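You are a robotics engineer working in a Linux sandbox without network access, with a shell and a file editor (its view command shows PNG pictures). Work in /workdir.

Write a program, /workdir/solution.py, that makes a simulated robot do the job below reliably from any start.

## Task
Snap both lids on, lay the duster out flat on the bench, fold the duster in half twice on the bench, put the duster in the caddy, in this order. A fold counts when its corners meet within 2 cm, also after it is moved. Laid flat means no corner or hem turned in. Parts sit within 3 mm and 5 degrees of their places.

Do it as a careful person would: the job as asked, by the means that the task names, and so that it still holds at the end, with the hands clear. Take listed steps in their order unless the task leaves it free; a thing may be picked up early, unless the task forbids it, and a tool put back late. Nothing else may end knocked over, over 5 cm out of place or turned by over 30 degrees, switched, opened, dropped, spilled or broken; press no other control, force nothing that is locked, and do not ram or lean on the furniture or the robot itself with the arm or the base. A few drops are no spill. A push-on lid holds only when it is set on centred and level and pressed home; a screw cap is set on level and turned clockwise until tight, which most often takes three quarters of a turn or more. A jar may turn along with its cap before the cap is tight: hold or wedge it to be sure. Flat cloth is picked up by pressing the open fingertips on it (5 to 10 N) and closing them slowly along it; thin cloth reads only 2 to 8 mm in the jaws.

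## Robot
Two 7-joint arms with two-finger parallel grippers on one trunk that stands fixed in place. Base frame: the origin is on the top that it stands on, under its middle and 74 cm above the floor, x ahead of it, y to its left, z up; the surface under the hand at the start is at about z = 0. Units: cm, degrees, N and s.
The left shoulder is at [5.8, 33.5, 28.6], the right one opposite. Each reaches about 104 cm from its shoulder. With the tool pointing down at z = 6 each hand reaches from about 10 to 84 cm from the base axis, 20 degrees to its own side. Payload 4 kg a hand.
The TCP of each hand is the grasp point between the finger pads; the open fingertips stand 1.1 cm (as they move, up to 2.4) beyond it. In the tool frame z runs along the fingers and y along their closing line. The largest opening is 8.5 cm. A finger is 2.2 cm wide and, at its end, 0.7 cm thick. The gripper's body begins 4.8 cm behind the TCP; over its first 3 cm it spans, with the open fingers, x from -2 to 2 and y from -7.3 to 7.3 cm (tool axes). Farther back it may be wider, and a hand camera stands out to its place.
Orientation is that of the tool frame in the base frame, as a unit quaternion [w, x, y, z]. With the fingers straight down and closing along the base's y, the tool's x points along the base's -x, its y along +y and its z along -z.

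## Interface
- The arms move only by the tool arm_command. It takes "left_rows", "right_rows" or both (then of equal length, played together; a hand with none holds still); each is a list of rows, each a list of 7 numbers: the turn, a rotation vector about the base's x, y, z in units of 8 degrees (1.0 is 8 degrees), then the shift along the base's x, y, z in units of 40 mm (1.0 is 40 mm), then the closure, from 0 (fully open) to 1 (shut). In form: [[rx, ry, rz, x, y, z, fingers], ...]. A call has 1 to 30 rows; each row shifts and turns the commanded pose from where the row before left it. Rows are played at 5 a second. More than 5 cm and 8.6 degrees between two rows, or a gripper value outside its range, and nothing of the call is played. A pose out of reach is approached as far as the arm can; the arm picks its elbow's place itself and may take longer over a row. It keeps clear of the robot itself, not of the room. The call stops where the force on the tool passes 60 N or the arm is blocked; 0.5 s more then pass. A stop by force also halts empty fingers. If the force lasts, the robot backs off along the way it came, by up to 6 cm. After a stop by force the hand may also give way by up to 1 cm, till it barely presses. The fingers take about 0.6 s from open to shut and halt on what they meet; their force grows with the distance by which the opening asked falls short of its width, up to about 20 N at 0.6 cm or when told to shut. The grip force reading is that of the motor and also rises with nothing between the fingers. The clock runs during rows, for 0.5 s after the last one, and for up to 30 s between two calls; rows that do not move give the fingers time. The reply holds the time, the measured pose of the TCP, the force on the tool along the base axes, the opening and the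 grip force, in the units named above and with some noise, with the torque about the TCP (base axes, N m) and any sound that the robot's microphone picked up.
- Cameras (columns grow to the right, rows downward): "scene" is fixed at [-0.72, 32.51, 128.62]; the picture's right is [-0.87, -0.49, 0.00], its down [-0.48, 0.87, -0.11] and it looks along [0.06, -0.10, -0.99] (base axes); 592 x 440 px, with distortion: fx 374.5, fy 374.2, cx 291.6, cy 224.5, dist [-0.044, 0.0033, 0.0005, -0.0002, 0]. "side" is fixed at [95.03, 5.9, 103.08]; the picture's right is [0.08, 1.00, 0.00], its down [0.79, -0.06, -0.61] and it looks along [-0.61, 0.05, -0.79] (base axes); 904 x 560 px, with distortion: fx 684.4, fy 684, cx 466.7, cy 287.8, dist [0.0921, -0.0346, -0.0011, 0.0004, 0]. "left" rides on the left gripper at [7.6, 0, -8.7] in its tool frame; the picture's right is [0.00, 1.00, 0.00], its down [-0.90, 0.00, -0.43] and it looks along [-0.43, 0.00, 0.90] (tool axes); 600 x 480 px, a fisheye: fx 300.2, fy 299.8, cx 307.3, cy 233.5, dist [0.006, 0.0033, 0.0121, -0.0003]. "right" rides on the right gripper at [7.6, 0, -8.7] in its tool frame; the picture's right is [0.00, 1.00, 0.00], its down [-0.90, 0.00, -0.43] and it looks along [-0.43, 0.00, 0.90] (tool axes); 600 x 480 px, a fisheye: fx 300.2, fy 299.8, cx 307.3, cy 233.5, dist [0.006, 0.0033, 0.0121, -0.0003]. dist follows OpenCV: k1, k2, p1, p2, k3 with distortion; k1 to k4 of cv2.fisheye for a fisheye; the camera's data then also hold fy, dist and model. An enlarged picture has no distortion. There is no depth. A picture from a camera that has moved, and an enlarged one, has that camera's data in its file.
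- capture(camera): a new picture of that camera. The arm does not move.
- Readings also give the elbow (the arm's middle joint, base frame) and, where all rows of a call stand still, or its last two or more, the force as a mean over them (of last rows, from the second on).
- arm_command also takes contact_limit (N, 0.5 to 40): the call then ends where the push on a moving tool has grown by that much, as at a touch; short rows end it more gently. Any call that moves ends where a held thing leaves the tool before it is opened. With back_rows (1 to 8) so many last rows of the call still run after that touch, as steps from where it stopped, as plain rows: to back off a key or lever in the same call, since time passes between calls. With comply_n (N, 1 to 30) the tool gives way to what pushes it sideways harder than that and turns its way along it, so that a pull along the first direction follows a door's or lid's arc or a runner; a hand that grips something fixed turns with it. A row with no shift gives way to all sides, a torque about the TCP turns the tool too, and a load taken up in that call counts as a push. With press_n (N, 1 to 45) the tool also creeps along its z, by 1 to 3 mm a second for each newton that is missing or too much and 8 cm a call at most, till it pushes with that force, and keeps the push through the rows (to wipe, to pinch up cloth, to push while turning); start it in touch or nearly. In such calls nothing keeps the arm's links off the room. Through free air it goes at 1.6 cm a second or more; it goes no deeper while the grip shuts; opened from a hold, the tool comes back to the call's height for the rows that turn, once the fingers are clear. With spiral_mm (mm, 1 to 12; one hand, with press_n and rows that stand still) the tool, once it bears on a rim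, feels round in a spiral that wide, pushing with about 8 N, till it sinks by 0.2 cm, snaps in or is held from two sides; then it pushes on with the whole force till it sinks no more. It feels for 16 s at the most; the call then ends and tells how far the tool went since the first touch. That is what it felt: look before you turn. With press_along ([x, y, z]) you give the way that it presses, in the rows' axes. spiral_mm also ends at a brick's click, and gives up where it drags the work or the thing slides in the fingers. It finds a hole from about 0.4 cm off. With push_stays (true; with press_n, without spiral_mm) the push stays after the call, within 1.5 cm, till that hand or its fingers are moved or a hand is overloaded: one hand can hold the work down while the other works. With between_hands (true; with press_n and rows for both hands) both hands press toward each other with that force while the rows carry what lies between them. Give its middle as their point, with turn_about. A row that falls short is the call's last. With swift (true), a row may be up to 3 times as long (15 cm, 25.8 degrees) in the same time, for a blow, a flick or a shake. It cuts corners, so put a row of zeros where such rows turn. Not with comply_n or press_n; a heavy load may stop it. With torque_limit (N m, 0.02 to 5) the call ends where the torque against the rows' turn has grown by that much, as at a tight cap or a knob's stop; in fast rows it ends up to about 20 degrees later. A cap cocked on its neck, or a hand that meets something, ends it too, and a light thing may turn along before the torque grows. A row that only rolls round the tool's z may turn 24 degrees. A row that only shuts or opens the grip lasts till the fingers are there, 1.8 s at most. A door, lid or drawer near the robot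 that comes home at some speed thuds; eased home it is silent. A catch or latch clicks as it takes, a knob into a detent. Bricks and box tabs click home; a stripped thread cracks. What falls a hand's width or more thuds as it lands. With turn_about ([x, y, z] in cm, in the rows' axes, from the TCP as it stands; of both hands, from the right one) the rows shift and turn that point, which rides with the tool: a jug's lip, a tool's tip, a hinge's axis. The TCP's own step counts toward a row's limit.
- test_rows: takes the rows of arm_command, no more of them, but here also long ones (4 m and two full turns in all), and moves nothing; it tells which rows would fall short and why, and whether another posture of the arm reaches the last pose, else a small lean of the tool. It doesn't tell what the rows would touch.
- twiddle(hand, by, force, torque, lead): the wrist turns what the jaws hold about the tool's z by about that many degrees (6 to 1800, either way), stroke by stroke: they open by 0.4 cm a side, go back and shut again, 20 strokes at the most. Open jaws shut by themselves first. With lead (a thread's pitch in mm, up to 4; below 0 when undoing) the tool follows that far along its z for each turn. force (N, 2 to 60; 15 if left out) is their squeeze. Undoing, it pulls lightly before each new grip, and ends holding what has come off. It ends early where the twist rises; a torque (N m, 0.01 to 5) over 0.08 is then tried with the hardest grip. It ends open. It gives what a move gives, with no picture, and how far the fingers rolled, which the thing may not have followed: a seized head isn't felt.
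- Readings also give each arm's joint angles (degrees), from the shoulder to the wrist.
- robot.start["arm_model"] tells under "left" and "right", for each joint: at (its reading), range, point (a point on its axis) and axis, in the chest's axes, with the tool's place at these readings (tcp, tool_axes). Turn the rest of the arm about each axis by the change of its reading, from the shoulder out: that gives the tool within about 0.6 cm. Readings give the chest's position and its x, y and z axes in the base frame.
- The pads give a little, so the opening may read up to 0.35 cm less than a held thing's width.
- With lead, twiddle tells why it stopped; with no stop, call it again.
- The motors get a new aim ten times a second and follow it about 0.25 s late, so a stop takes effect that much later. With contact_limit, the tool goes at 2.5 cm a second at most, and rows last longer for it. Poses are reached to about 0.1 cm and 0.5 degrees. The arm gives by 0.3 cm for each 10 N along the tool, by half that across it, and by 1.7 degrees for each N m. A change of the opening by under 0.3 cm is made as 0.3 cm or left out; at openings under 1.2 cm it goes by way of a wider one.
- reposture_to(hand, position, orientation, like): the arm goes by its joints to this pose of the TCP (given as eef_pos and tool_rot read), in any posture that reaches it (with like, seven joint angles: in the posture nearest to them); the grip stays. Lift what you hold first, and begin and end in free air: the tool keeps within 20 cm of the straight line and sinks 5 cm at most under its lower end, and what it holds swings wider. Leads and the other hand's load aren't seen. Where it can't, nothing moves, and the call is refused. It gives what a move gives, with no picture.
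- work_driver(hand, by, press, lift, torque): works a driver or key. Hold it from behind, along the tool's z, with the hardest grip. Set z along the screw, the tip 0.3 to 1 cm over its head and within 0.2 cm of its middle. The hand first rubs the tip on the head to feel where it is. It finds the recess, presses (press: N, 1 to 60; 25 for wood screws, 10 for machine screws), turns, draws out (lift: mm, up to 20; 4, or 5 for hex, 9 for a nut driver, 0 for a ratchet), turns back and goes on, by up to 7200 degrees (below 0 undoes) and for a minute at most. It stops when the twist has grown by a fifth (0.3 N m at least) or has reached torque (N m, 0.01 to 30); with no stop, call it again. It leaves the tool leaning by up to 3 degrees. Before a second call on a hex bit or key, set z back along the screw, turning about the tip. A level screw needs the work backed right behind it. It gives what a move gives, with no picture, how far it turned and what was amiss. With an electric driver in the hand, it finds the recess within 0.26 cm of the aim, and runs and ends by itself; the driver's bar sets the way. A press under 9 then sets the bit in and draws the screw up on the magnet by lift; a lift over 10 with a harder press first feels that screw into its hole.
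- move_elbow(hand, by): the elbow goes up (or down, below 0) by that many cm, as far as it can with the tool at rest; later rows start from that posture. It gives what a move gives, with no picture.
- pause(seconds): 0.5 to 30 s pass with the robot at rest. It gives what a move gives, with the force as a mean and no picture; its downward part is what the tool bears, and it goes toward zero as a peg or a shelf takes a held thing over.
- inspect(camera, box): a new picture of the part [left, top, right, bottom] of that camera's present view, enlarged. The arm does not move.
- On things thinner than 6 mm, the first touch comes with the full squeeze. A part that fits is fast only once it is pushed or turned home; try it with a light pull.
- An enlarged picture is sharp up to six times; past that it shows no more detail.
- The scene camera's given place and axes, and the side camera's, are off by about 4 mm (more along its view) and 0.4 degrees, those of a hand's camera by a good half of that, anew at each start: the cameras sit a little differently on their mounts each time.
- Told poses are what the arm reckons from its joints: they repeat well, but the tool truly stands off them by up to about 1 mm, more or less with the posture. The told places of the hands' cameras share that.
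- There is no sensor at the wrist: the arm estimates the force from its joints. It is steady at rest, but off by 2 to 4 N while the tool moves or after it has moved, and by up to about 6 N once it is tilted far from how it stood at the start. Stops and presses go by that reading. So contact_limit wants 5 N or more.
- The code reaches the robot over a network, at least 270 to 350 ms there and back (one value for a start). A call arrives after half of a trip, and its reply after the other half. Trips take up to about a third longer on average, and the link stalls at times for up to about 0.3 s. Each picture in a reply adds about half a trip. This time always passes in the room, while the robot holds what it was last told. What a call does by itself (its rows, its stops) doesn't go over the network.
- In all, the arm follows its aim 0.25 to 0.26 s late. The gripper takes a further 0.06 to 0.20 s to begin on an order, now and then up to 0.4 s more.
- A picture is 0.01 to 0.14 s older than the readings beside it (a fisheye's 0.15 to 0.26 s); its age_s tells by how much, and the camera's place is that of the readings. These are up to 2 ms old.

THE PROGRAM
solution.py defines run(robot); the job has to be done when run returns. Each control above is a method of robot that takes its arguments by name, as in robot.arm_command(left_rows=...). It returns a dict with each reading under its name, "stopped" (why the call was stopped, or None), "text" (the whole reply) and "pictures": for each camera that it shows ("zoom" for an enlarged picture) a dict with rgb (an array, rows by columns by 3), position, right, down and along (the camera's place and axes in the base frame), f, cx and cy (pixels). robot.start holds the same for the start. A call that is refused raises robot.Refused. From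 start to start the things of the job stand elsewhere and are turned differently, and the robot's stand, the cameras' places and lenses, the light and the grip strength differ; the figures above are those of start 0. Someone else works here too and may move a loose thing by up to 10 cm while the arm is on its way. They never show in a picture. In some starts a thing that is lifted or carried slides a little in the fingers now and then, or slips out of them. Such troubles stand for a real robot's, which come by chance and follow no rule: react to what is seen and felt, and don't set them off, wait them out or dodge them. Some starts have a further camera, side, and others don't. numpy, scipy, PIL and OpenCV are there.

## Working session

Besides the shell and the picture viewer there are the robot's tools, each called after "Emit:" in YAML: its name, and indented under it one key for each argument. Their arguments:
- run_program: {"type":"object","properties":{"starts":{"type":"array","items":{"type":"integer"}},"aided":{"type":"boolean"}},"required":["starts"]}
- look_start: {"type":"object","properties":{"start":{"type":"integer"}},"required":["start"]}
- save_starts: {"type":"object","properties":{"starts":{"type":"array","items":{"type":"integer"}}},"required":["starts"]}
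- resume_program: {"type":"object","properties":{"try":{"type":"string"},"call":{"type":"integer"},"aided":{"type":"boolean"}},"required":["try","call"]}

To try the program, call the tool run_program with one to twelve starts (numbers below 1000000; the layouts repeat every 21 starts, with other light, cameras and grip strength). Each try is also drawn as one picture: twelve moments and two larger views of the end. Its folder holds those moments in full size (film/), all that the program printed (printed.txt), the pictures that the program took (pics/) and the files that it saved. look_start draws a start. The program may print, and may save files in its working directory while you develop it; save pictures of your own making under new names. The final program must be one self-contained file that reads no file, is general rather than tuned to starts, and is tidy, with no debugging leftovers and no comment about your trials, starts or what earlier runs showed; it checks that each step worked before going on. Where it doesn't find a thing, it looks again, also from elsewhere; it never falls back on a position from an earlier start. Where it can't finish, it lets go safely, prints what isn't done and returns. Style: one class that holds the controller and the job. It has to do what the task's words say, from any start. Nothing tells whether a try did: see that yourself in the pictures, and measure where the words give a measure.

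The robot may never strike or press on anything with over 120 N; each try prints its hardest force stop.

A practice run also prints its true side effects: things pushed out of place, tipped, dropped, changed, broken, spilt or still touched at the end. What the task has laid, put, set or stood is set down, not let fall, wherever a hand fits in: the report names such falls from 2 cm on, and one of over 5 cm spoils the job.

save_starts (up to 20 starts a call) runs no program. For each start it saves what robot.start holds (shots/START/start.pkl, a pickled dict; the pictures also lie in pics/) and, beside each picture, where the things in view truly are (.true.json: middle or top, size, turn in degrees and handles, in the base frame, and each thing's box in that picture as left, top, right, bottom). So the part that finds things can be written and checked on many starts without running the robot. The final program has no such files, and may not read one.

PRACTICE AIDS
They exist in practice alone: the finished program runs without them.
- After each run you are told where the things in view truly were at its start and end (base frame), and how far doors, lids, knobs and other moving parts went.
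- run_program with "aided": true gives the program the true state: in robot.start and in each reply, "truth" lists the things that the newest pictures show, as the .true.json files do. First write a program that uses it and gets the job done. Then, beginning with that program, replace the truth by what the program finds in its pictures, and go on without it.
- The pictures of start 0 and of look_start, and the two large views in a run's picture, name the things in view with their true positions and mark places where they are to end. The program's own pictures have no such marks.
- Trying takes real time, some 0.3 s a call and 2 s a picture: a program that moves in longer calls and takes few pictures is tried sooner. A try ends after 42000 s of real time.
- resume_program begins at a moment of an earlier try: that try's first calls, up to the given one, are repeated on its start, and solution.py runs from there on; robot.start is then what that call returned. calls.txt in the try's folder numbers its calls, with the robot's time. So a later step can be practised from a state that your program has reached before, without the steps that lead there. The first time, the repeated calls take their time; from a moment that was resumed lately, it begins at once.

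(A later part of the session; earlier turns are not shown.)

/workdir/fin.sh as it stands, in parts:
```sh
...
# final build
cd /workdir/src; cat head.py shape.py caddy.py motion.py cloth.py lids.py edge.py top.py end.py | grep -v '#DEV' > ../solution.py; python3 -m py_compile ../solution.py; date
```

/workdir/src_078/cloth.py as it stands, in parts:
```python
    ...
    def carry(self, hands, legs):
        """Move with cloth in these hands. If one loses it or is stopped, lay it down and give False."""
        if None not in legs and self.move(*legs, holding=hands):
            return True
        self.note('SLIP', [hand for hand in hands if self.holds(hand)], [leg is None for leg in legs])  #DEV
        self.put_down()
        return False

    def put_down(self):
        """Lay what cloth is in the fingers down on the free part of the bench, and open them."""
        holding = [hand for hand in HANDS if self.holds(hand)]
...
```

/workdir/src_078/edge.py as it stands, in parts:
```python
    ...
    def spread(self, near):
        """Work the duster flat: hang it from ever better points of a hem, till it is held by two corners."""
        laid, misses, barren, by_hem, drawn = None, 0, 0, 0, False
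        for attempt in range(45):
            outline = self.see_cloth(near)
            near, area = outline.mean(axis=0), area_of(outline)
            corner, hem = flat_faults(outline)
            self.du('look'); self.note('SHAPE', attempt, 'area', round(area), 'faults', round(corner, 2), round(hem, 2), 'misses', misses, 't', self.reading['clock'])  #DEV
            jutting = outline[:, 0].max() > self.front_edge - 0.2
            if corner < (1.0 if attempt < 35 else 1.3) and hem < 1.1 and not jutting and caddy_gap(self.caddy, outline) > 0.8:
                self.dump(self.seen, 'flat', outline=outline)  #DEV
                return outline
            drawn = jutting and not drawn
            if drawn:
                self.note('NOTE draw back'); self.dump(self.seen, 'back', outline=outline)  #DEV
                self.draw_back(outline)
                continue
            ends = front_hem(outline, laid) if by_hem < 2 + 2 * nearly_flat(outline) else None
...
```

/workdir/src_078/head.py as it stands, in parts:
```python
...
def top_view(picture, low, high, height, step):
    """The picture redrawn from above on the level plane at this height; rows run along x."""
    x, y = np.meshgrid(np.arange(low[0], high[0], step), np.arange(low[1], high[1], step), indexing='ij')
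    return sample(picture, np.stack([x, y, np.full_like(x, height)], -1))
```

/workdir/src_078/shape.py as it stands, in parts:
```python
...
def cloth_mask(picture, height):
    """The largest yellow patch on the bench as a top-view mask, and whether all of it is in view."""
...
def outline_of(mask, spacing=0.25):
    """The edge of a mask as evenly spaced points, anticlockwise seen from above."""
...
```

View /workdir/v/p.png

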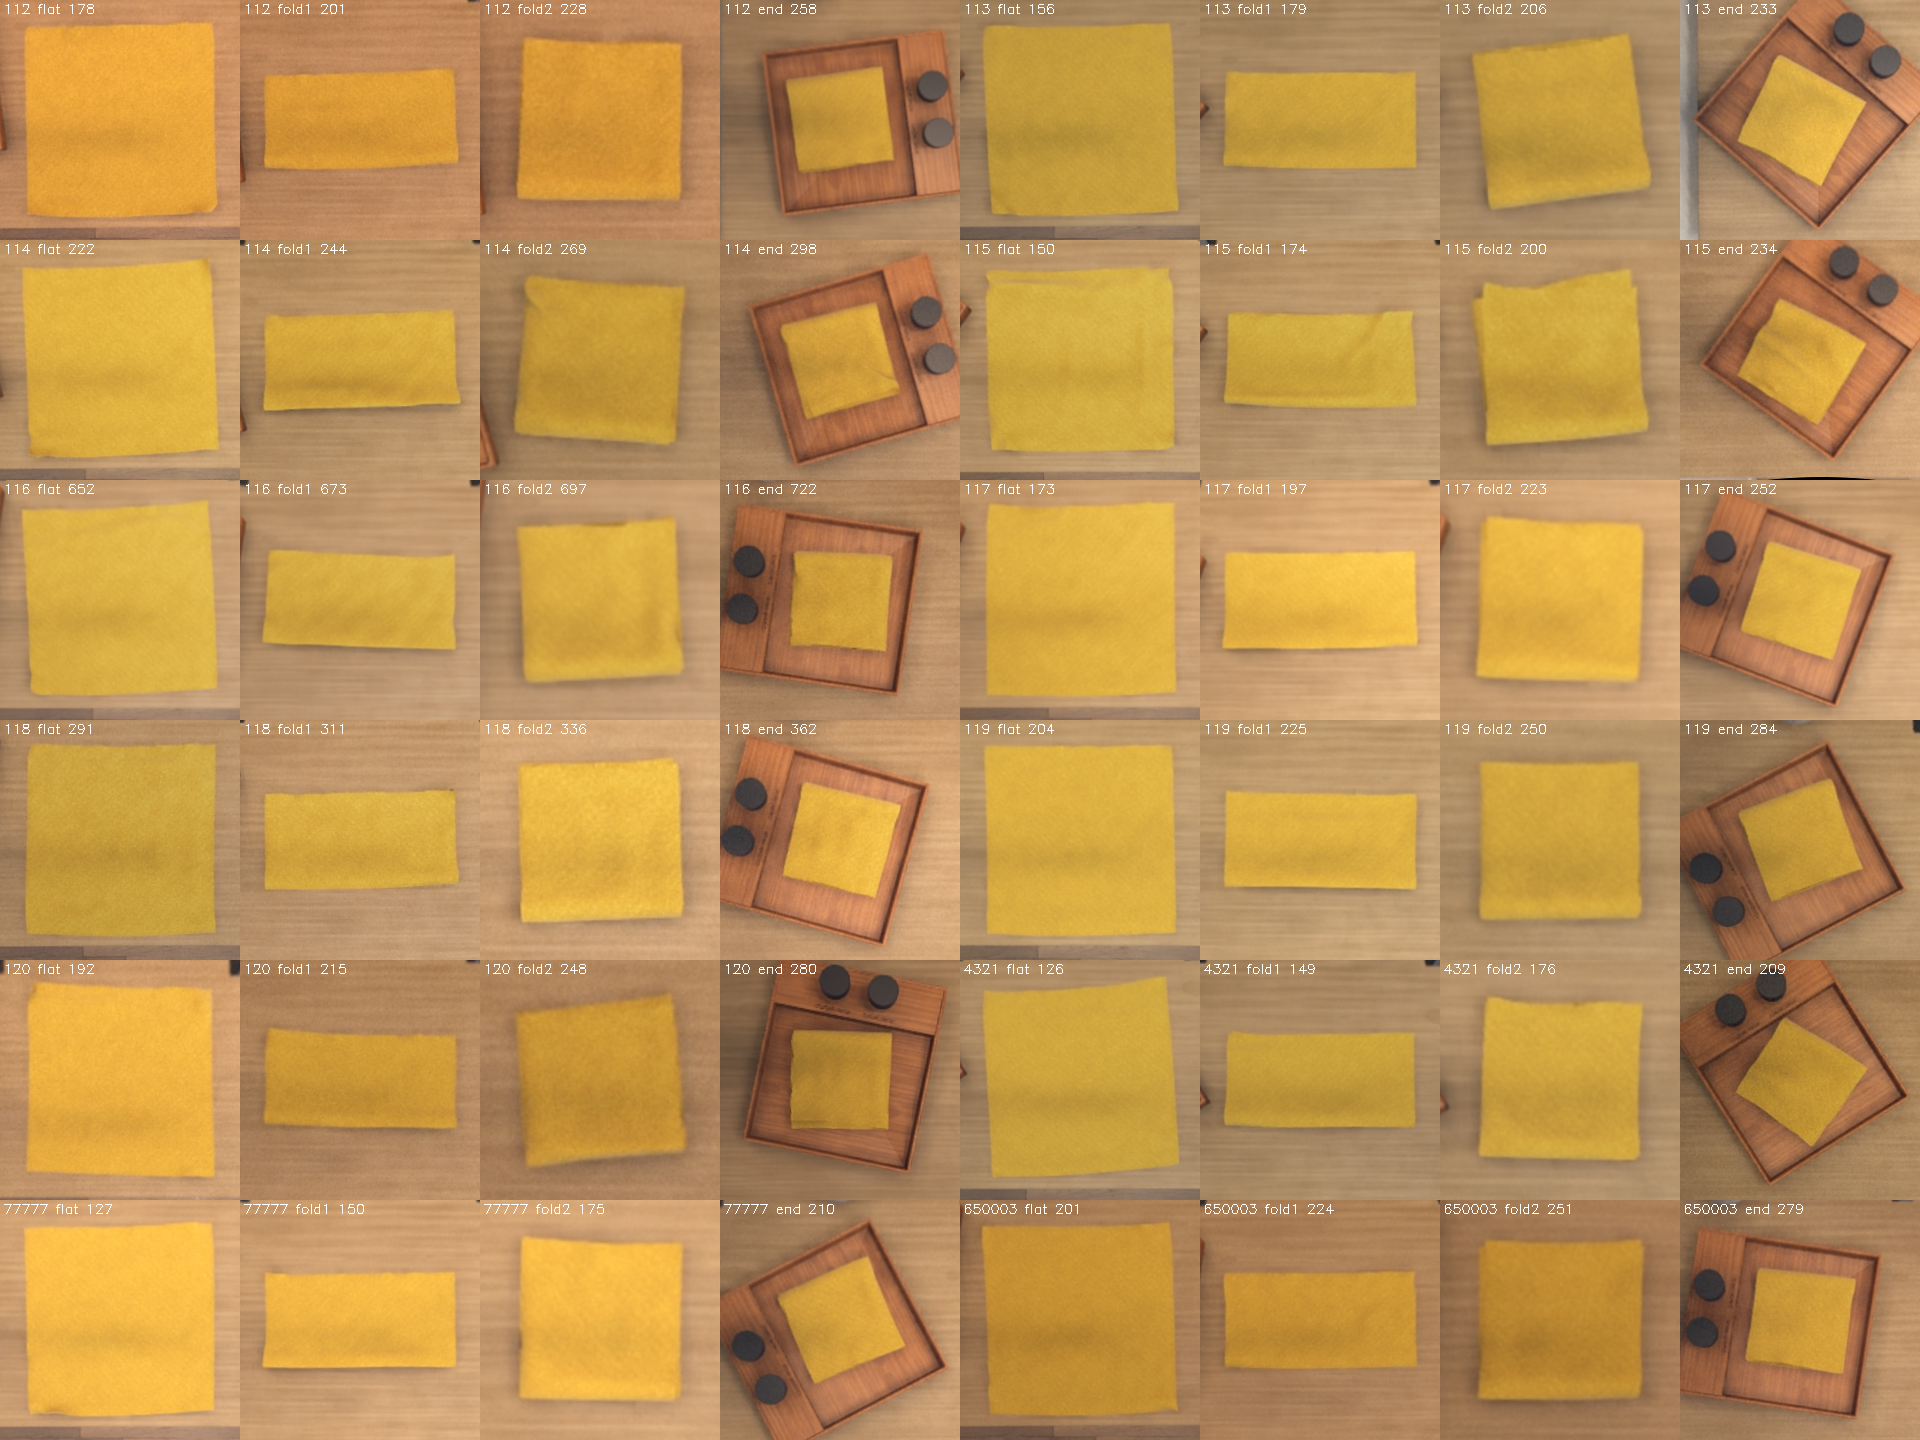

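```bash
cd /workdir && cat > zz.py <<'EOF'
import sys, json, glob, os, numpy as np, cv2
sys.path.insert(0, '/workdir/v'); import solution_078 as S
from PIL import Image
def load(j):
    d = json.load(open(j)); p = {k: (np.array(v) if isinstance(v, list) else v) for k, v in d.items()}
    p['rgb'] = np.array(Image.open(j[:-5] + '.png').convert('RGB')); return p
def view(j, half, px, label='', centre=None):
    p = load(j); m, _ = S.cloth_mask(p, 0.2)
    c = np.array([38., 14.]) if m is None else S.outline_of(m).mean(0)
    if centre is not None: c = np.array(centre, float)
    im, _ = S.top_view(p, c - half, c + half, 0.2, 2 * half / px)
    im = np.ascontiguousarray(im.clip(0, 255).astype(np.uint8)[:px, :px, ::-1])
    cv2.putText(im, label or os.path.basename(j)[:-5], (3, 13), 0, 0.45, (255, 255, 255), 1); return im
def grid(ims, n):
    ims = ims + [np.zeros_like(ims[0])] * (-len(ims) % n)
    return np.vstack([np.hstack(ims[i:i + n]) for i in range(0, len(ims), n)])
def high(d): return [j for j in sorted(glob.glob(d + '/pics/*_left.json') + glob.glob(d + '/pics/*_right.json')) if json.load(open(j))['position'][2] > 38]
EOF
python3 - <<'EOF'
from zz import *
d = 'runs/079_start115/pics/'
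cv2.imwrite('v/m.png', grid([view(glob.glob(d + k + '*.json')[0], 19, 620) for k in ('133', '150', '157')], 3))
js = [j for j in high('runs/079_start116') if 60 < int(os.path.basename(j)[:3]) < 655]
cv2.imwrite('v/p.png', grid([view(j, 26, 210) for j in js], 9))
EOF
ls runs/079_start115/pics | grep png | tr '\n' ' '
```

```text
000_left.png 000_right.png 000_scene.png 000_side.png 001_left.png 002_right.png 006_left.png 013_right.png 016_right.png 023_right.png 038_right.png 042_right.png 049_right.png 062_right.png 065_left.png 081_left.png 100_left.png 116_left.png 133_left.png 150_left.png 157_left.png 159_left.png 160_right.png 165_left.png 166_right.png 174_left.png 184_left.png 187_left.png 188_right.png 192_left.png 193_right.png 200_left.png 203_right.png 211_left.png 218_left.png 227_right.png 232_right.png 234_right.png 
```

View /workdir/v/m.png

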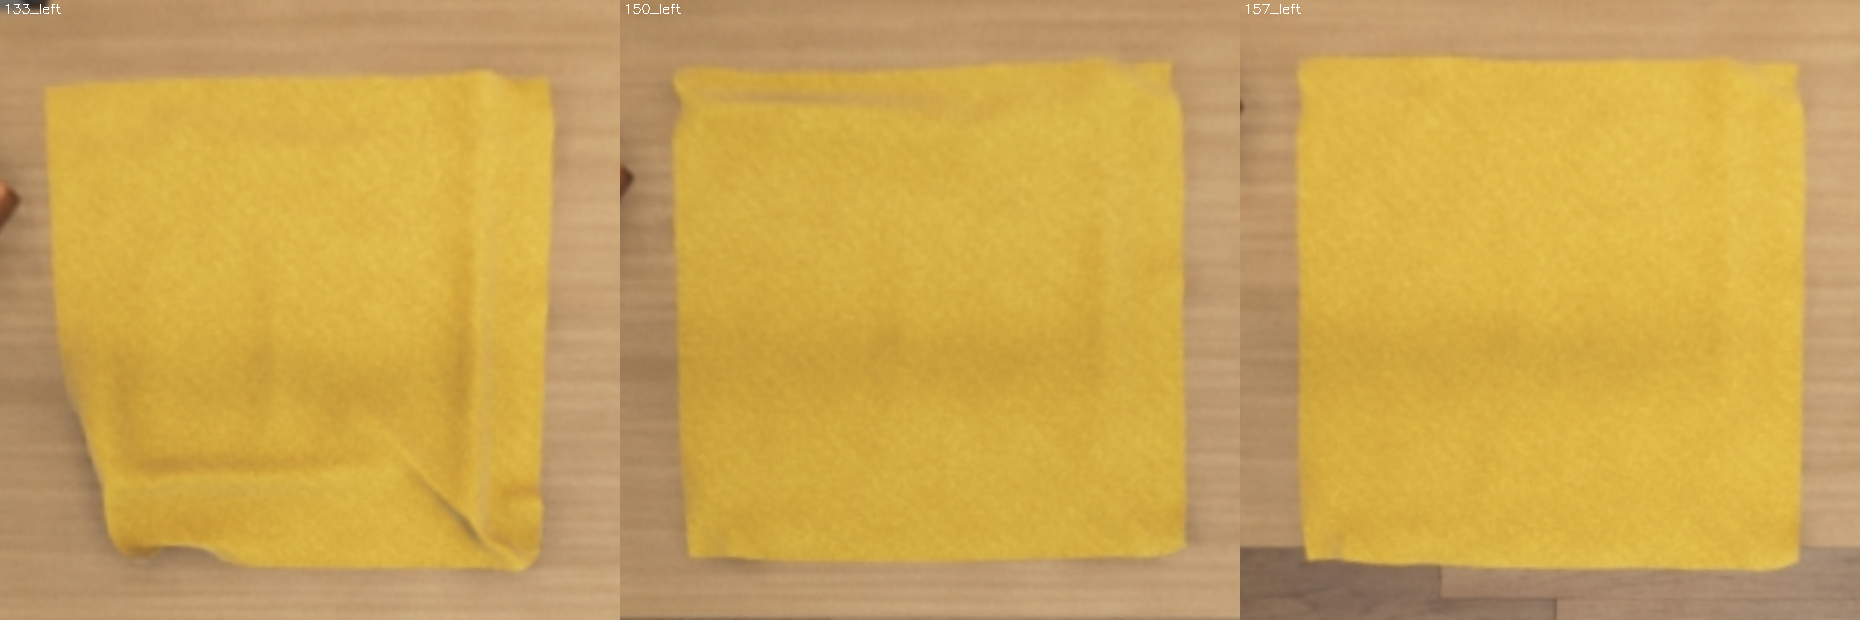

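View /workdir/v/p.png

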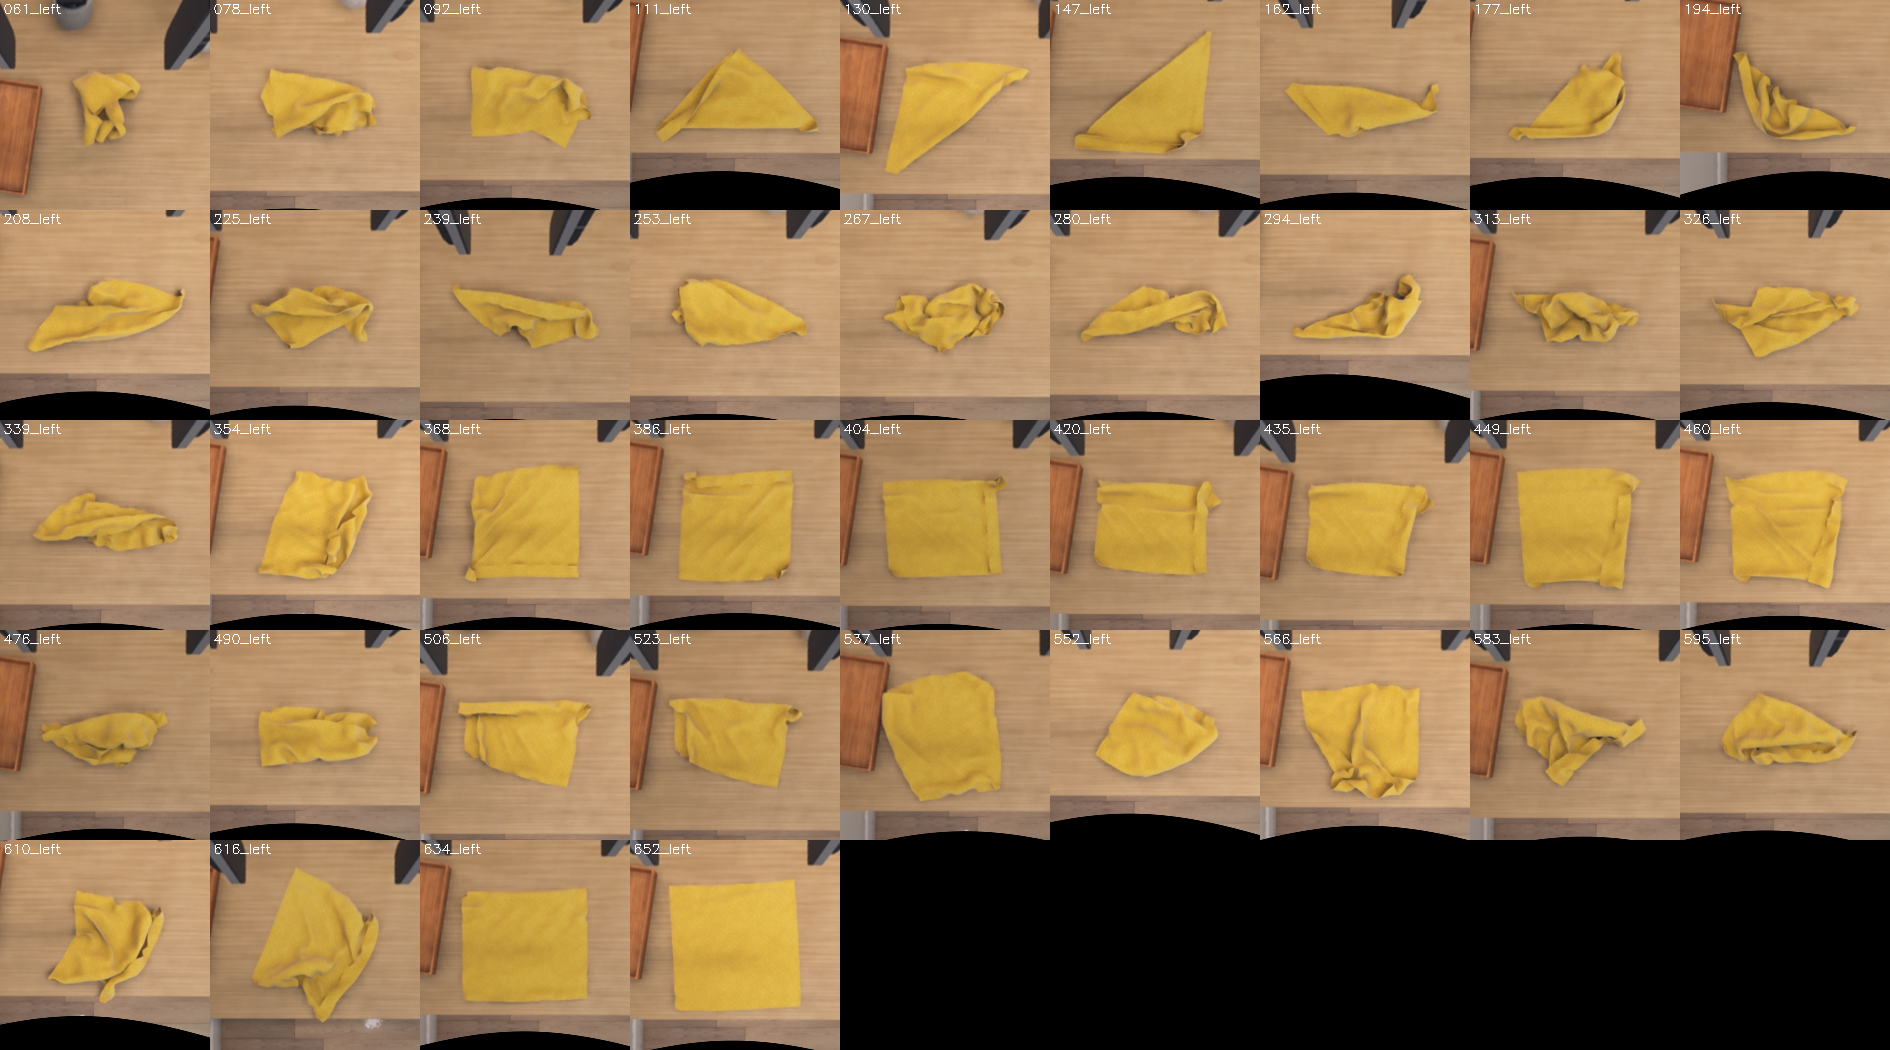

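```bash
cd /workdir && python3 - <<'EOF'
import sys; sys.path.insert(0, '/tmp')
def sub(f, a, b):
    s = open('/workdir/src/'+f).read(); assert s.count(a) == 1, (f, a); open('/workdir/src/'+f, 'w').write(s.replace(a, b))
sub('edge.py', 'for attempt in range(45):', 'for attempt in range(80):')
sub('edge.py', '(1.0 if attempt < 35 else 1.3)', '(1.0 if attempt < 55 else 1.3)')
sub('cloth.py', '''  #DEV
        self.put_down()
        return False

    def put_down''', '''  #DEV
        if not all(map(self.holds, hands)):
            print('The duster slipped from the fingers; it is laid down and taken anew.')
        self.put_down()
        return False

    def put_down''')
EOF
./fin.sh; diff v/solution_078.py solution.py; grep -c 'DEV\|self.note\|truth\|pickle\|open(' solution.py; awk 'length > 130' solution.py | wc -l
```

```text
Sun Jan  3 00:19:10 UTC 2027
950a951,952
>         if not all(map(self.holds, hands)):
>             print('The duster slipped from the fingers; it is laid down and taken anew.')
1397c1399
<         for attempt in range(45):
---
>         for attempt in range(80):
1402c1404
<             if corner < (1.0 if attempt < 35 else 1.3) and hem < 1.1 and not jutting and caddy_gap(self.caddy, outline) > 0.8:
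---
>             if corner < (1.0 if attempt < 55 else 1.3) and hem < 1.1 and not jutting and caddy_gap(self.caddy, outline) > 0.8:
0
0
```

Emit:
run_program:
  starts: [210,1051,2102,3153,4204,5255,6306,7357,8408,9459,10510,11561]
  aided: false

```text
start 210: the program ran to its end; ended at 595 s after 218 calls; force stops 0; side effects: none; picture: runs/080_start210/film.png
truly, at the start (base frame, cm): pot lid middle [20.3, -20.7, 3.0], turned 28.0 degrees; pot lid middle [39.1, -10.8, 3.0], turned 28.0 degrees; duster middle [29.8, 3.9, 2.4], its own corners [[34.2, 11.5, 0.1], [39.7, 2.2, 0.1], [26.8, 6.6, 5.6], [25.2, 14.1, 0.1]], 20% lying open; bench top [16.5, 35.0, 0.0], turned -90.0 degrees; caddy top [36.5, -28.7, 0.6], turned -152.0 degrees; yellow plug middle [35.8, 75.5, 2.1], turned 90.0 degrees; yellow lead middle [45.3, 79.3, 1.7]; caddy middle [34.8, -25.5, 2.3], turned 28.0 degrees
truly, at the end (base frame, cm): pot lid middle [26.5, -17.4, 4.7], turned 24.0 degrees; pot lid middle [32.9, -14.1, 4.7], turned 29.0 degrees; duster middle [37.2, -29.7, 1.0], its own corners [[46.5, -34.5, 1.2], [46.7, -34.5, 0.8], [46.5, -34.3, 0.7], [45.9, -34.4, 2.4]], 26% lying open; bench top [16.5, 35.0, 0.0], turned -90.0 degrees; caddy top [36.5, -28.7, 0.6], turned -152.0 degrees; caddy middle [34.8, -25.5, 2.3], turned 28.0 degrees; yellow plug middle [35.8, 75.5, 2.1], turned 90.0 degrees; yellow lead middle [45.3, 79.3, 1.7]; yellow plug middle [35.8, 83.0, 2.1], turned 90.0 degrees
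The job is done.

start 1051: the program ran to its end; ended at 550 s after 189 calls; force stops 0; side effects: none; picture: runs/080_start1051/film.png
truly, at the start (base frame, cm): pot lid middle [28.3, -36.0, 3.0], turned 89.0 degrees; pot lid middle [28.7, -14.8, 3.0], turned 89.0 degrees; duster middle [27.6, 0.0, 2.3], its own corners [[32.9, 3.4, 0.1], [37.6, -3.1, 1.7], [24.3, 1.0, 6.0], [23.2, 9.8, 0.4]], 19% lying open; bench top [16.5, 25.0, 0.0], turned -90.0 degrees; caddy top [43.1, -25.7, 0.6], turned -91.0 degrees; yellow lead middle [45.3, 69.3, 1.7]; yellow plug middle [35.8, 65.5, 2.1], turned 90.0 degrees; caddy middle [39.5, -25.6, 2.3], turned 89.0 degrees; yellow plug middle [35.8, 73.0, 2.1], turned 90.0 degrees; red plug middle [35.8, 77.5, 2.1], turned 90.0 degrees; red lead middle [45.3, 81.2, 1.7]
truly, at the end (base frame, cm): pot lid middle [28.5, -29.0, 4.7], turned 87.0 degrees; pot lid middle [28.6, -21.8, 4.7], turned 136.0 degrees; duster middle [42.0, -26.0, 1.0], its own corners [[49.4, -33.6, 1.3], [49.4, -33.5, 1.1], [49.2, -33.7, 1.6], [49.4, -33.6, 1.5]], 25% lying open; bench top [16.5, 25.0, 0.0], turned -90.0 degrees; caddy top [43.1, -25.7, 0.6], turned -91.0 degrees; caddy middle [39.5, -25.6, 2.3], turned 89.0 degrees; yellow plug middle [35.8, 65.5, 2.1], turned 90.0 degrees; yellow lead middle [45.3, 69.3, 1.7]; yellow plug middle [35.8, 73.0, 2.1], turned 90.0 degrees; red plug middle [35.8, 77.5, 2.1], turned 90.0 degrees; red lead middle [45.3, 81.2, 1.7]
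The job is done.

start 2102: the program ran to its end; ended at 705 s after 241 calls; force stops 0; side effects: none; picture: runs/080_start2102/film.png
truly, at the start (base frame, cm): pot lid middle [38.7, -5.7, 3.0], turned -86.0 degrees; pot lid middle [40.3, -26.8, 3.0], turned -86.0 degrees; duster middle [32.7, 6.8, 2.1], its own corners [[39.1, 8.1, 0.1], [41.6, 0.8, 0.1], [32.8, 8.2, 6.3], [33.0, 16.3, 0.1]], 23% lying open; bench top [16.5, 35.0, 0.0], turned -90.0 degrees; caddy top [24.9, -17.4, 0.6], turned 94.0 degrees; caddy middle [28.5, -17.1, 2.3], turned -86.0 degrees; yellow plug middle [35.8, 75.5, 2.1], turned 90.0 degrees; yellow lead middle [45.3, 79.3, 1.7]; yellow plug middle [35.8, 83.0, 2.1], turned 90.0 degrees; red plug middle [35.8, 87.5, 2.1], turned 90.0 degrees; red lead middle [45.3, 91.2, 1.7]
truly, at the end (base frame, cm): pot lid middle [39.2, -12.7, 4.7], turned -83.0 degrees; pot lid middle [39.8, -19.8, 4.7], turned -84.0 degrees; duster middle [24.6, -18.3, 1.0], its own corners [[32.8, -24.4, 0.7], [32.8, -24.1, 2.6], [33.2, -24.1, 1.2], [33.0, -24.5, 1.1]], 26% lying open; bench top [16.5, 35.0, 0.0], turned -90.0 degrees; caddy top [25.0, -17.3, 0.6], turned 94.0 degrees; caddy middle [28.5, -17.1, 2.3], turned -86.0 degrees; yellow plug middle [35.8, 75.5, 2.1], turned 90.0 degrees; yellow lead middle [45.3, 79.3, 1.7]; yellow plug middle [35.8, 83.0, 2.1], turned 90.0 degrees
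The job is done.

start 3153: the program ran to its end; ended at 623 s after 221 calls; force stops 0; side effects: none; picture: runs/080_start3153/film.png
truly, at the start (base frame, cm): pot lid middle [19.8, -43.4, 3.0], turned 97.0 degrees; pot lid middle [17.2, -22.3, 3.0], turned 97.0 degrees; duster middle [31.4, -6.4, 2.2], its own corners [[35.5, 0.4, 0.1], [40.6, -8.9, 0.1], [28.4, -4.2, 5.1], [23.4, 2.6, 0.1]], 20% lying open; bench top [16.5, 25.0, 0.0], turned -90.0 degrees; caddy top [33.0, -31.1, 0.6], turned -83.0 degrees; yellow plug middle [35.8, 65.5, 2.1], turned 90.0 degrees; yellow lead middle [45.3, 69.3, 1.7]; yellow plug middle [35.8, 73.0, 2.1], turned 90.0 degrees; caddy middle [29.4, -31.5, 2.3], turned 97.0 degrees; red plug middle [35.8, 77.5, 2.1], turned 90.0 degrees
truly, at the end (base frame, cm): pot lid middle [18.9, -36.4, 4.7], turned 90.0 degrees; pot lid middle [18.0, -29.3, 4.7], turned 52.0 degrees; duster middle [32.4, -31.8, 1.0], its own corners [[41.1, -37.8, 1.0], [41.0, -37.8, 1.4], [40.9, -37.7, 0.7], [41.0, -37.5, 0.8]], 26% lying open; bench top [16.5, 25.0, 0.0], turned -90.0 degrees; caddy top [33.0, -31.1, 0.6], turned -83.0 degrees; caddy middle [29.4, -31.5, 2.3], turned 97.0 degrees; yellow plug middle [35.8, 65.5, 2.1], turned 90.0 degrees; yellow lead middle [45.3, 69.3, 1.7]; yellow plug middle [35.8, 73.0, 2.1], turned 90.0 degrees; red plug middle [35.8, 77.5, 2.1], turned 90.0 degrees; red lead middle [45.3, 81.2, 1.7]
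The job is done.

start 4204: the program ran to its end; ended at 619 s after 217 calls; force stops 0; side effects: none; picture: runs/080_start4204/film.png
truly, at the start (base frame, cm): pot lid middle [38.3, -11.5, 3.0], turned -72.0 degrees; pot lid middle [44.8, -31.7, 3.0], turned -72.0 degrees; duster middle [32.8, 6.6, 1.9], its own corners [[38.2, 8.0, 0.7], [41.5, 0.3, 0.4], [32.2, 10.9, 4.3], [24.5, 13.1, 0.4]], 21% lying open; bench top [16.5, 35.0, 0.0], turned -90.0 degrees; caddy top [27.7, -26.1, 0.6], turned 108.0 degrees; yellow plug middle [35.8, 75.5, 2.1], turned 90.0 degrees; yellow lead middle [45.3, 79.3, 1.7]; yellow plug middle [35.8, 83.0, 2.1], turned 90.0 degrees; red plug middle [35.8, 87.5, 2.1], turned 90.0 degrees; red lead middle [45.3, 91.2, 1.7]; caddy middle [31.1, -25.0, 2.3], turned -72.0 degrees; red plug middle [35.8, 95.0, 2.1], turned 90.0 degrees
truly, at the end (base frame, cm): pot lid middle [40.7, -18.0, 4.7], turned -72.0 degrees; pot lid middle [43.0, -24.9, 4.7], turned -71.0 degrees; duster middle [27.9, -26.6, 1.0], its own corners [[28.9, -36.2, 0.7], [28.3, -36.8, 0.9], [28.1, -37.2, 1.0], [27.5, -37.1, 1.4]], 26% lying open; bench top [16.5, 35.0, 0.0], turned -90.0 degrees; caddy top [28.0, -26.1, 0.6], turned 108.0 degrees; caddy middle [31.4, -24.9, 2.3], turned -72.0 degrees; yellow plug middle [35.8, 75.5, 2.1], turned 90.0 degrees; yellow lead middle [45.3, 79.3, 1.7]; yellow plug middle [35.8, 83.0, 2.1], turned 90.0 degrees
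The job is done.

start 5255: the program ran to its end; ended at 524 s after 178 calls; force stops 0; side effects: none; picture: runs/080_start5255/film.png
truly, at the start (base frame, cm): pot lid middle [40.8, -6.9, 3.0], turned -92.0 degrees; pot lid middle [40.0, -28.1, 3.0], turned -92.0 degrees; duster middle [26.1, 10.9, 2.1], its own corners [[32.4, 15.0, 0.1], [37.2, 9.7, 1.8], [18.9, 11.1, 2.9], [18.5, 18.5, 0.1]], 20% lying open; bench top [16.5, 35.0, 0.0], turned -90.0 degrees; caddy top [25.8, -17.0, 0.6], turned 88.0 degrees; caddy middle [29.4, -17.1, 2.3], turned -92.0 degrees; yellow plug middle [35.8, 75.5, 2.1], turned 90.0 degrees; yellow lead middle [45.3, 79.3, 1.7]
truly, at the end (base frame, cm): pot lid middle [40.6, -13.9, 4.7], turned -90.0 degrees; pot lid middle [40.3, -21.1, 4.7], turned -91.0 degrees; duster middle [25.0, -17.2, 1.0], its own corners [[32.1, -24.9, 1.5], [32.5, -24.7, 1.1], [32.5, -24.5, 0.9], [32.4, -24.6, 0.7]], 26% lying open; bench top [16.5, 35.0, 0.0], turned -90.0 degrees; caddy top [25.9, -16.9, 0.6], turned 88.0 degrees; caddy middle [29.4, -17.1, 2.3], turned -92.0 degrees; yellow plug middle [35.8, 75.5, 2.1], turned 90.0 degrees; yellow lead middle [45.3, 79.3, 1.7]; yellow plug middle [35.8, 83.0, 2.1], turned 90.0 degrees
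The job is done.

start 6306: the program ran to its end; ended at 470 s after 165 calls; force stops 0; side effects: none; picture: runs/080_start6306/film.png
truly, at the start (base frame, cm): pot lid middle [27.7, -5.0, 3.0], turned -28.0 degrees; pot lid middle [46.5, -14.9, 3.0], turned -28.0 degrees; duster middle [26.1, 6.4, 2.0], its own corners [[36.5, 10.8, 0.1], [36.4, 1.9, 0.5], [23.7, 10.6, 4.4], [22.5, 14.1, 0.1]], 21% lying open; bench top [16.5, 35.0, 0.0], turned -90.0 degrees; caddy top [30.3, -22.9, 0.6], turned 152.0 degrees; caddy middle [32.0, -19.7, 2.3], turned -28.0 degrees; yellow plug middle [35.8, 75.5, 2.1], turned 90.0 degrees; yellow lead middle [45.3, 79.3, 1.7]; yellow plug middle [35.8, 83.0, 2.1], turned 90.0 degrees
truly, at the end (base frame, cm): pot lid middle [33.9, -8.3, 4.7], turned -26.0 degrees; pot lid middle [40.3, -11.6, 4.7], turned -29.0 degrees; duster middle [30.1, -24.1, 1.2], its own corners [[34.5, -32.5, 1.7], [34.4, -32.7, 1.2], [35.2, -32.9, 1.1], [34.4, -33.2, 0.7]], 26% lying open; bench top [16.5, 35.0, 0.0], turned -90.0 degrees; caddy top [30.4, -22.9, 0.6], turned 152.0 degrees; caddy middle [32.0, -19.7, 2.3], turned -28.0 degrees; yellow plug middle [35.8, 75.5, 2.1], turned 90.0 degrees; yellow lead middle [45.3, 79.3, 1.7]; yellow plug middle [35.8, 83.0, 2.1], turned 90.0 degrees
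The job is done.

start 7357: the program ran to its end; ended at 645 s after 223 calls; force stops 0; side effects: none; picture: runs/080_start7357/film.png
truly, at the start (base frame, cm): pot lid middle [20.1, -13.1, 3.0], turned 7.0 degrees; pot lid middle [41.1, -10.3, 3.0], turned 7.0 degrees; duster middle [32.0, 6.6, 1.9], its own corners [[39.3, 11.2, 0.1], [40.6, 1.4, 0.2], [30.8, 10.8, 4.0], [25.3, 15.1, 0.5]], 20% lying open; bench top [16.5, 35.0, 0.0], turned -90.0 degrees; caddy top [32.5, -26.2, 0.6], turned -173.0 degrees; yellow plug middle [35.8, 75.5, 2.1], turned 90.0 degrees; caddy middle [32.0, -22.6, 2.3], turned 7.0 degrees
truly, at the end (base frame, cm): pot lid middle [27.0, -12.2, 4.7], turned 6.0 degrees; pot lid middle [34.2, -11.2, 4.7], turned 12.0 degrees; duster middle [31.2, -26.8, 1.0], its own corners [[39.8, -32.5, 1.0], [39.8, -32.3, 0.8], [39.8, -33.0, 1.4], [39.9, -32.7, 1.2]], 27% lying open; bench top [16.5, 35.0, 0.0], turned -90.0 degrees; caddy top [32.5, -26.2, 0.6], turned -173.0 degrees; caddy middle [32.0, -22.6, 2.3], turned 7.0 degrees; yellow plug middle [35.8, 75.5, 2.1], turned 90.0 degrees; yellow lead middle [45.3, 79.3, 1.7]
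The job is done.

start 8408: the program ran to its end; ended at 561 s after 198 calls; force stops 0; side effects: none; picture: runs/080_start8408/film.png
truly, at the start (base frame, cm): pot lid middle [17.8, -27.5, 3.0], turned 48.0 degrees; pot lid middle [32.0, -11.7, 3.0], turned 48.0 degrees; duster middle [30.4, 10.8, 1.8], its own corners [[37.7, 19.2, 0.1], [40.7, 8.9, 0.2], [25.1, 11.3, 0.1], [24.3, 20.0, 0.1]], 26% lying open; bench top [16.5, 35.0, 0.0], turned -90.0 degrees; caddy top [35.8, -29.3, 0.6], turned -132.0 degrees; yellow plug middle [35.8, 75.5, 2.1], turned 90.0 degrees; caddy middle [33.1, -26.9, 2.3], turned 48.0 degrees; yellow lead middle [45.3, 79.3, 1.7]; yellow plug middle [35.8, 83.0, 2.1], turned 90.0 degrees; red plug middle [35.8, 87.5, 2.1], turned 90.0 degrees
truly, at the end (base frame, cm): pot lid middle [22.5, -22.2, 4.7], turned 47.0 degrees; pot lid middle [27.3, -16.9, 4.7], turned 86.0 degrees; duster middle [34.9, -29.6, 1.0], its own corners [[37.2, -39.6, 1.5], [37.7, -39.4, 1.5], [37.5, -39.7, 0.9], [37.5, -39.8, 0.7]], 26% lying open; bench top [16.5, 35.0, 0.0], turned -90.0 degrees; caddy top [35.8, -29.3, 0.6], turned -132.0 degrees; caddy middle [33.1, -26.9, 2.3], turned 48.0 degrees; yellow plug middle [35.8, 75.5, 2.1], turned 90.0 degrees; yellow lead middle [45.3, 79.3, 1.7]
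The job is done.

start 9459: the program ran to its end; ended at 869 s after 300 calls; force stops 0; side effects: none; picture: runs/080_start9459/film.png
truly, at the start (base frame, cm): pot lid middle [22.3, -14.6, 3.0], turned 16.0 degrees; pot lid middle [42.7, -8.7, 3.0], turned 16.0 degrees; duster middle [28.5, 5.2, 1.9], its own corners [[34.4, 6.4, 0.1], [36.9, -1.2, 0.5], [24.2, 9.9, 1.2], [26.1, 16.3, 0.2]], 21% lying open; bench top [16.5, 35.0, 0.0], turned -90.0 degrees; caddy top [36.6, -25.7, 0.6], turned -164.0 degrees; yellow plug middle [35.8, 75.5, 2.1], turned 90.0 degrees; yellow lead middle [45.3, 79.3, 1.7]; yellow plug middle [35.8, 83.0, 2.1], turned 90.0 degrees; red plug middle [35.8, 87.5, 2.1], turned 90.0 degrees; caddy middle [35.6, -22.2, 2.3], turned 16.0 degrees; red lead middle [45.3, 91.2, 1.7]; red plug middle [35.8, 95.0, 2.1], turned 90.0 degrees; listening rig middle [35.5, 94.5, 7.7], turned 90.0 degrees
truly, at the end (base frame, cm): pot lid middle [29.1, -12.6, 4.7], turned 19.0 degrees; pot lid middle [36.0, -10.6, 4.7], turned 20.0 degrees; duster middle [36.5, -25.7, 1.0], its own corners [[45.1, -31.1, 0.9], [45.6, -30.3, 1.0], [45.6, -30.3, 1.2], [45.8, -30.6, 0.7]], 26% lying open; bench top [16.5, 35.0, 0.0], turned -90.0 degrees; caddy top [36.6, -25.6, 0.6], turned -164.0 degrees; caddy middle [35.6, -22.2, 2.3], turned 16.0 degrees; yellow plug middle [35.8, 75.5, 2.1], turned 90.0 degrees; yellow lead middle [45.3, 79.3, 1.7]
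The job is done.

start 10510: the program ran to its end; ended at 1103 s after 389 calls; force stops 0; side effects: none; picture: runs/080_start10510/film.png
truly, at the start (base frame, cm): pot lid middle [18.0, -21.8, 3.0], turned 55.0 degrees; pot lid middle [30.1, -4.4, 3.0], turned 55.0 degrees; duster middle [26.5, 4.6, 2.0], its own corners [[33.1, 10.0, 0.1], [34.8, -0.4, 0.1], [28.0, 7.9, 4.7], [23.2, 13.1, 0.1]], 19% lying open; bench top [16.5, 35.0, 0.0], turned -90.0 degrees; caddy top [36.1, -21.5, 0.6], turned -125.0 degrees; yellow plug middle [35.8, 75.5, 2.1], turned 90.0 degrees; yellow lead middle [45.3, 79.3, 1.7]; caddy middle [33.1, -19.4, 2.3], turned 55.0 degrees; yellow plug middle [35.8, 83.0, 2.1], turned 90.0 degrees; red plug middle [35.8, 87.5, 2.1], turned 90.0 degrees; red lead middle [45.3, 91.2, 1.7]
truly, at the end (base frame, cm): pot lid middle [22.0, -16.0, 4.7], turned 56.0 degrees; pot lid middle [26.2, -10.1, 4.7], turned 55.0 degrees; duster middle [35.0, -21.3, 1.0], its own corners [[37.2, -31.5, 1.2], [37.4, -31.2, 1.1], [37.3, -31.4, 0.9], [37.2, -31.5, 0.7]], 26% lying open; bench top [16.5, 35.0, 0.0], turned -90.0 degrees; caddy top [36.1, -21.4, 0.6], turned -125.0 degrees; caddy middle [33.1, -19.4, 2.3], turned 55.0 degrees; yellow plug middle [35.8, 75.5, 2.1], turned 90.0 degrees; yellow lead middle [45.3, 79.3, 1.7]; yellow plug middle [35.8, 83.0, 2.1], turned 90.0 degrees
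The job is done.

start 11561: the program ran to its end; ended at 629 s after 224 calls; force stops 0; side effects: none; picture: runs/080_start11561/film.png
truly, at the start (base frame, cm): pot lid middle [39.8, -36.8, 3.0], turned 171.0 degrees; pot lid middle [18.8, -33.6, 3.0], turned 171.0 degrees; duster middle [24.1, 7.5, 2.1], its own corners [[30.2, 10.9, 0.1], [34.1, 3.1, 0.1], [24.0, 9.7, 5.5], [22.3, 14.6, 0.1]], 20% lying open; bench top [16.5, 35.0, 0.0], turned -90.0 degrees; caddy top [31.4, -20.7, 0.6], turned -9.0 degrees; yellow plug middle [35.8, 75.5, 2.1], turned 90.0 degrees; yellow lead middle [45.3, 79.3, 1.7]; caddy middle [30.9, -24.3, 2.3], turned 171.0 degrees
truly, at the end (base frame, cm): pot lid middle [32.9, -35.7, 4.7], turned 132.0 degrees; pot lid middle [25.7, -34.7, 4.7], turned 168.0 degrees; duster middle [30.1, -20.8, 1.0], its own corners [[36.8, -29.0, 0.8], [36.7, -28.7, 0.7], [36.4, -29.2, 1.4], [36.8, -29.1, 1.1]], 26% lying open; bench top [16.5, 35.0, 0.0], turned -90.0 degrees; caddy top [31.5, -20.8, 0.6], turned -8.0 degrees; caddy middle [30.9, -24.3, 2.3], turned 172.0 degrees; yellow plug middle [35.8, 75.5, 2.1], turned 90.0 degrees; yellow lead middle [45.3, 79.3, 1.7]; yellow plug middle [35.8, 83.0, 2.1], turned 90.0 degrees
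The job is done.
```

```bash
cd /workdir && cp solution.py v/solution_080.py && cp -r src src_080 && python3 chk.py $(ls -d runs/080_start* | sort -V) | grep -v '^ *fold' | cut -c1-60,200-330 | grep -v '^[0-9]' ; python3 - <<'EOF'
import numpy as np, itertools
C = {210:[[46.5,-34.5,1.2],[46.7,-34.5,0.8],[46.5,-34.3,0.7],[45.9,-34.4,2.4]],
1051:[[49.4,-33.6,1.3],[49.4,-33.5,1.1],[49.2,-33.7,1.6],[49.4,-33.6,1.5]],
2102:[[32.8,-24.4,0.7],[32.8,-24.1,2.6],[33.2,-24.1,1.2],[33.0,-24.5,1.1]],
3153:[[41.1,-37.8,1.0],[41.0,-37.8,1.4],[40.9,-37.7,0.7],[41.0,-37.5,0.8]],
4204:[[28.9,-36.2,0.7],[28.3,-36.8,0.9],[28.1,-37.2,1.0],[27.5,-37.1,1.4]],
5255:[[32.1,-24.9,1.5],[32.5,-24.7,1.1],[32.5,-24.5,0.9],[32.4,-24.6,0.7]],
6306:[[34.5,-32.5,1.7],[34.4,-32.7,1.2],[35.2,-32.9,1.1],[34.4,-33.2,0.7]],
7357:[[39.8,-32.5,1.0],[39.8,-32.3,0.8],[39.8,-33.0,1.4],[39.9,-32.7,1.2]],
8408:[[37.2,-39.6,1.5],[37.7,-39.4,1.5],[37.5,-39.7,0.9],[37.5,-39.8,0.7]],
9459:[[45.1,-31.1,0.9],[45.6,-30.3,1.0],[45.6,-30.3,1.2],[45.8,-30.6,0.7]],
10510:[[37.2,-31.5,1.2],[37.4,-31.2,1.1],[37.3,-31.4,0.9],[37.2,-31.5,0.7]],
11561:[[36.8,-29.0,0.8],[36.7,-28.7,0.7],[36.4,-29.2,1.4],[36.8,-29.1,1.1]]}
print({k: round(float(max(np.linalg.norm(np.subtract(a, b)) for a, b in itertools.combinations(c, 2))), 2) for k, c in C.items()})
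EOF
python3 - <<'EOF'
import sys; sys.path.insert(0, '/workdir')
from zz import *
ims = []
for d, c in (('080_start2102', (33, -24.3)), ('080_start210', (46.4, -34.4)), ('078_start106', (50.4, -33.2)), ('078_start102', (36.6, -44)), ('080_start4204', (28.2, -36.8))):
    j = high('runs/' + d)[-1]; p = load(j); c = np.array(c)
    im, _ = S.top_view(p, c - 6, c + 6, 1.0, 12 / 340); im = np.ascontiguousarray(im.clip(0, 255).astype(np.uint8)[:340, :340, ::-1])
    cv2.putText(im, d, (3, 13), 0, 0.5, (255, 255, 255), 1); ims.append(im)
cv2.imwrite('v/m.png', grid(ims, 5))
EOF
```

```text
     flat 185 sides [31.5 31.  31.3 31.9] corner [0.7 0.3 0.
     flat 155 sides [31.5 31.5 31.5 31.1] corner [0.  0.5 0.
     flat 208 sides [31.9 30.9 31.2 30.8] corner [0.2 0.7 0.
     flat 180 sides [32.2 31.5 31.2 31.5] corner [0.7 0.6 0.
     flat 180 sides [31.5 31.5 31.7 31.5] corner [0.3 0.2 0.
     flat 138 sides [31.6 31.5 31.3 31.2] corner [0.4 0.1 0.
     flat 123 sides [31.7 32.1 31.7 31.2] corner [0.1 0.4 0.
     flat 184 sides [31.7 31.7 31.2 31.9] corner [0.5 0.2 0.
     flat 158 sides [31.5 31.6 31.3 31.6] corner [0.5 0.5 0.
     flat 277 sides [30.8 30.9 31.3 31. ] corner [0.1 0.6 0.
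     flat 368 sides [30.5 31.3 31.5 30.7] corner [0.1 0.9 0.
     flat 185 sides [31.3 31.4 31.  31.6] corner [0.4 0.1 0.
{210: 1.81, 1051: 0.57, 2102: 1.92, 3153: 0.71, 4204: 1.81, 5255: 0.91, 6306: 1.22, 7357: 0.92, 8408: 0.92, 9459: 0.99, 10510: 0.54, 11561: 0.91}
```

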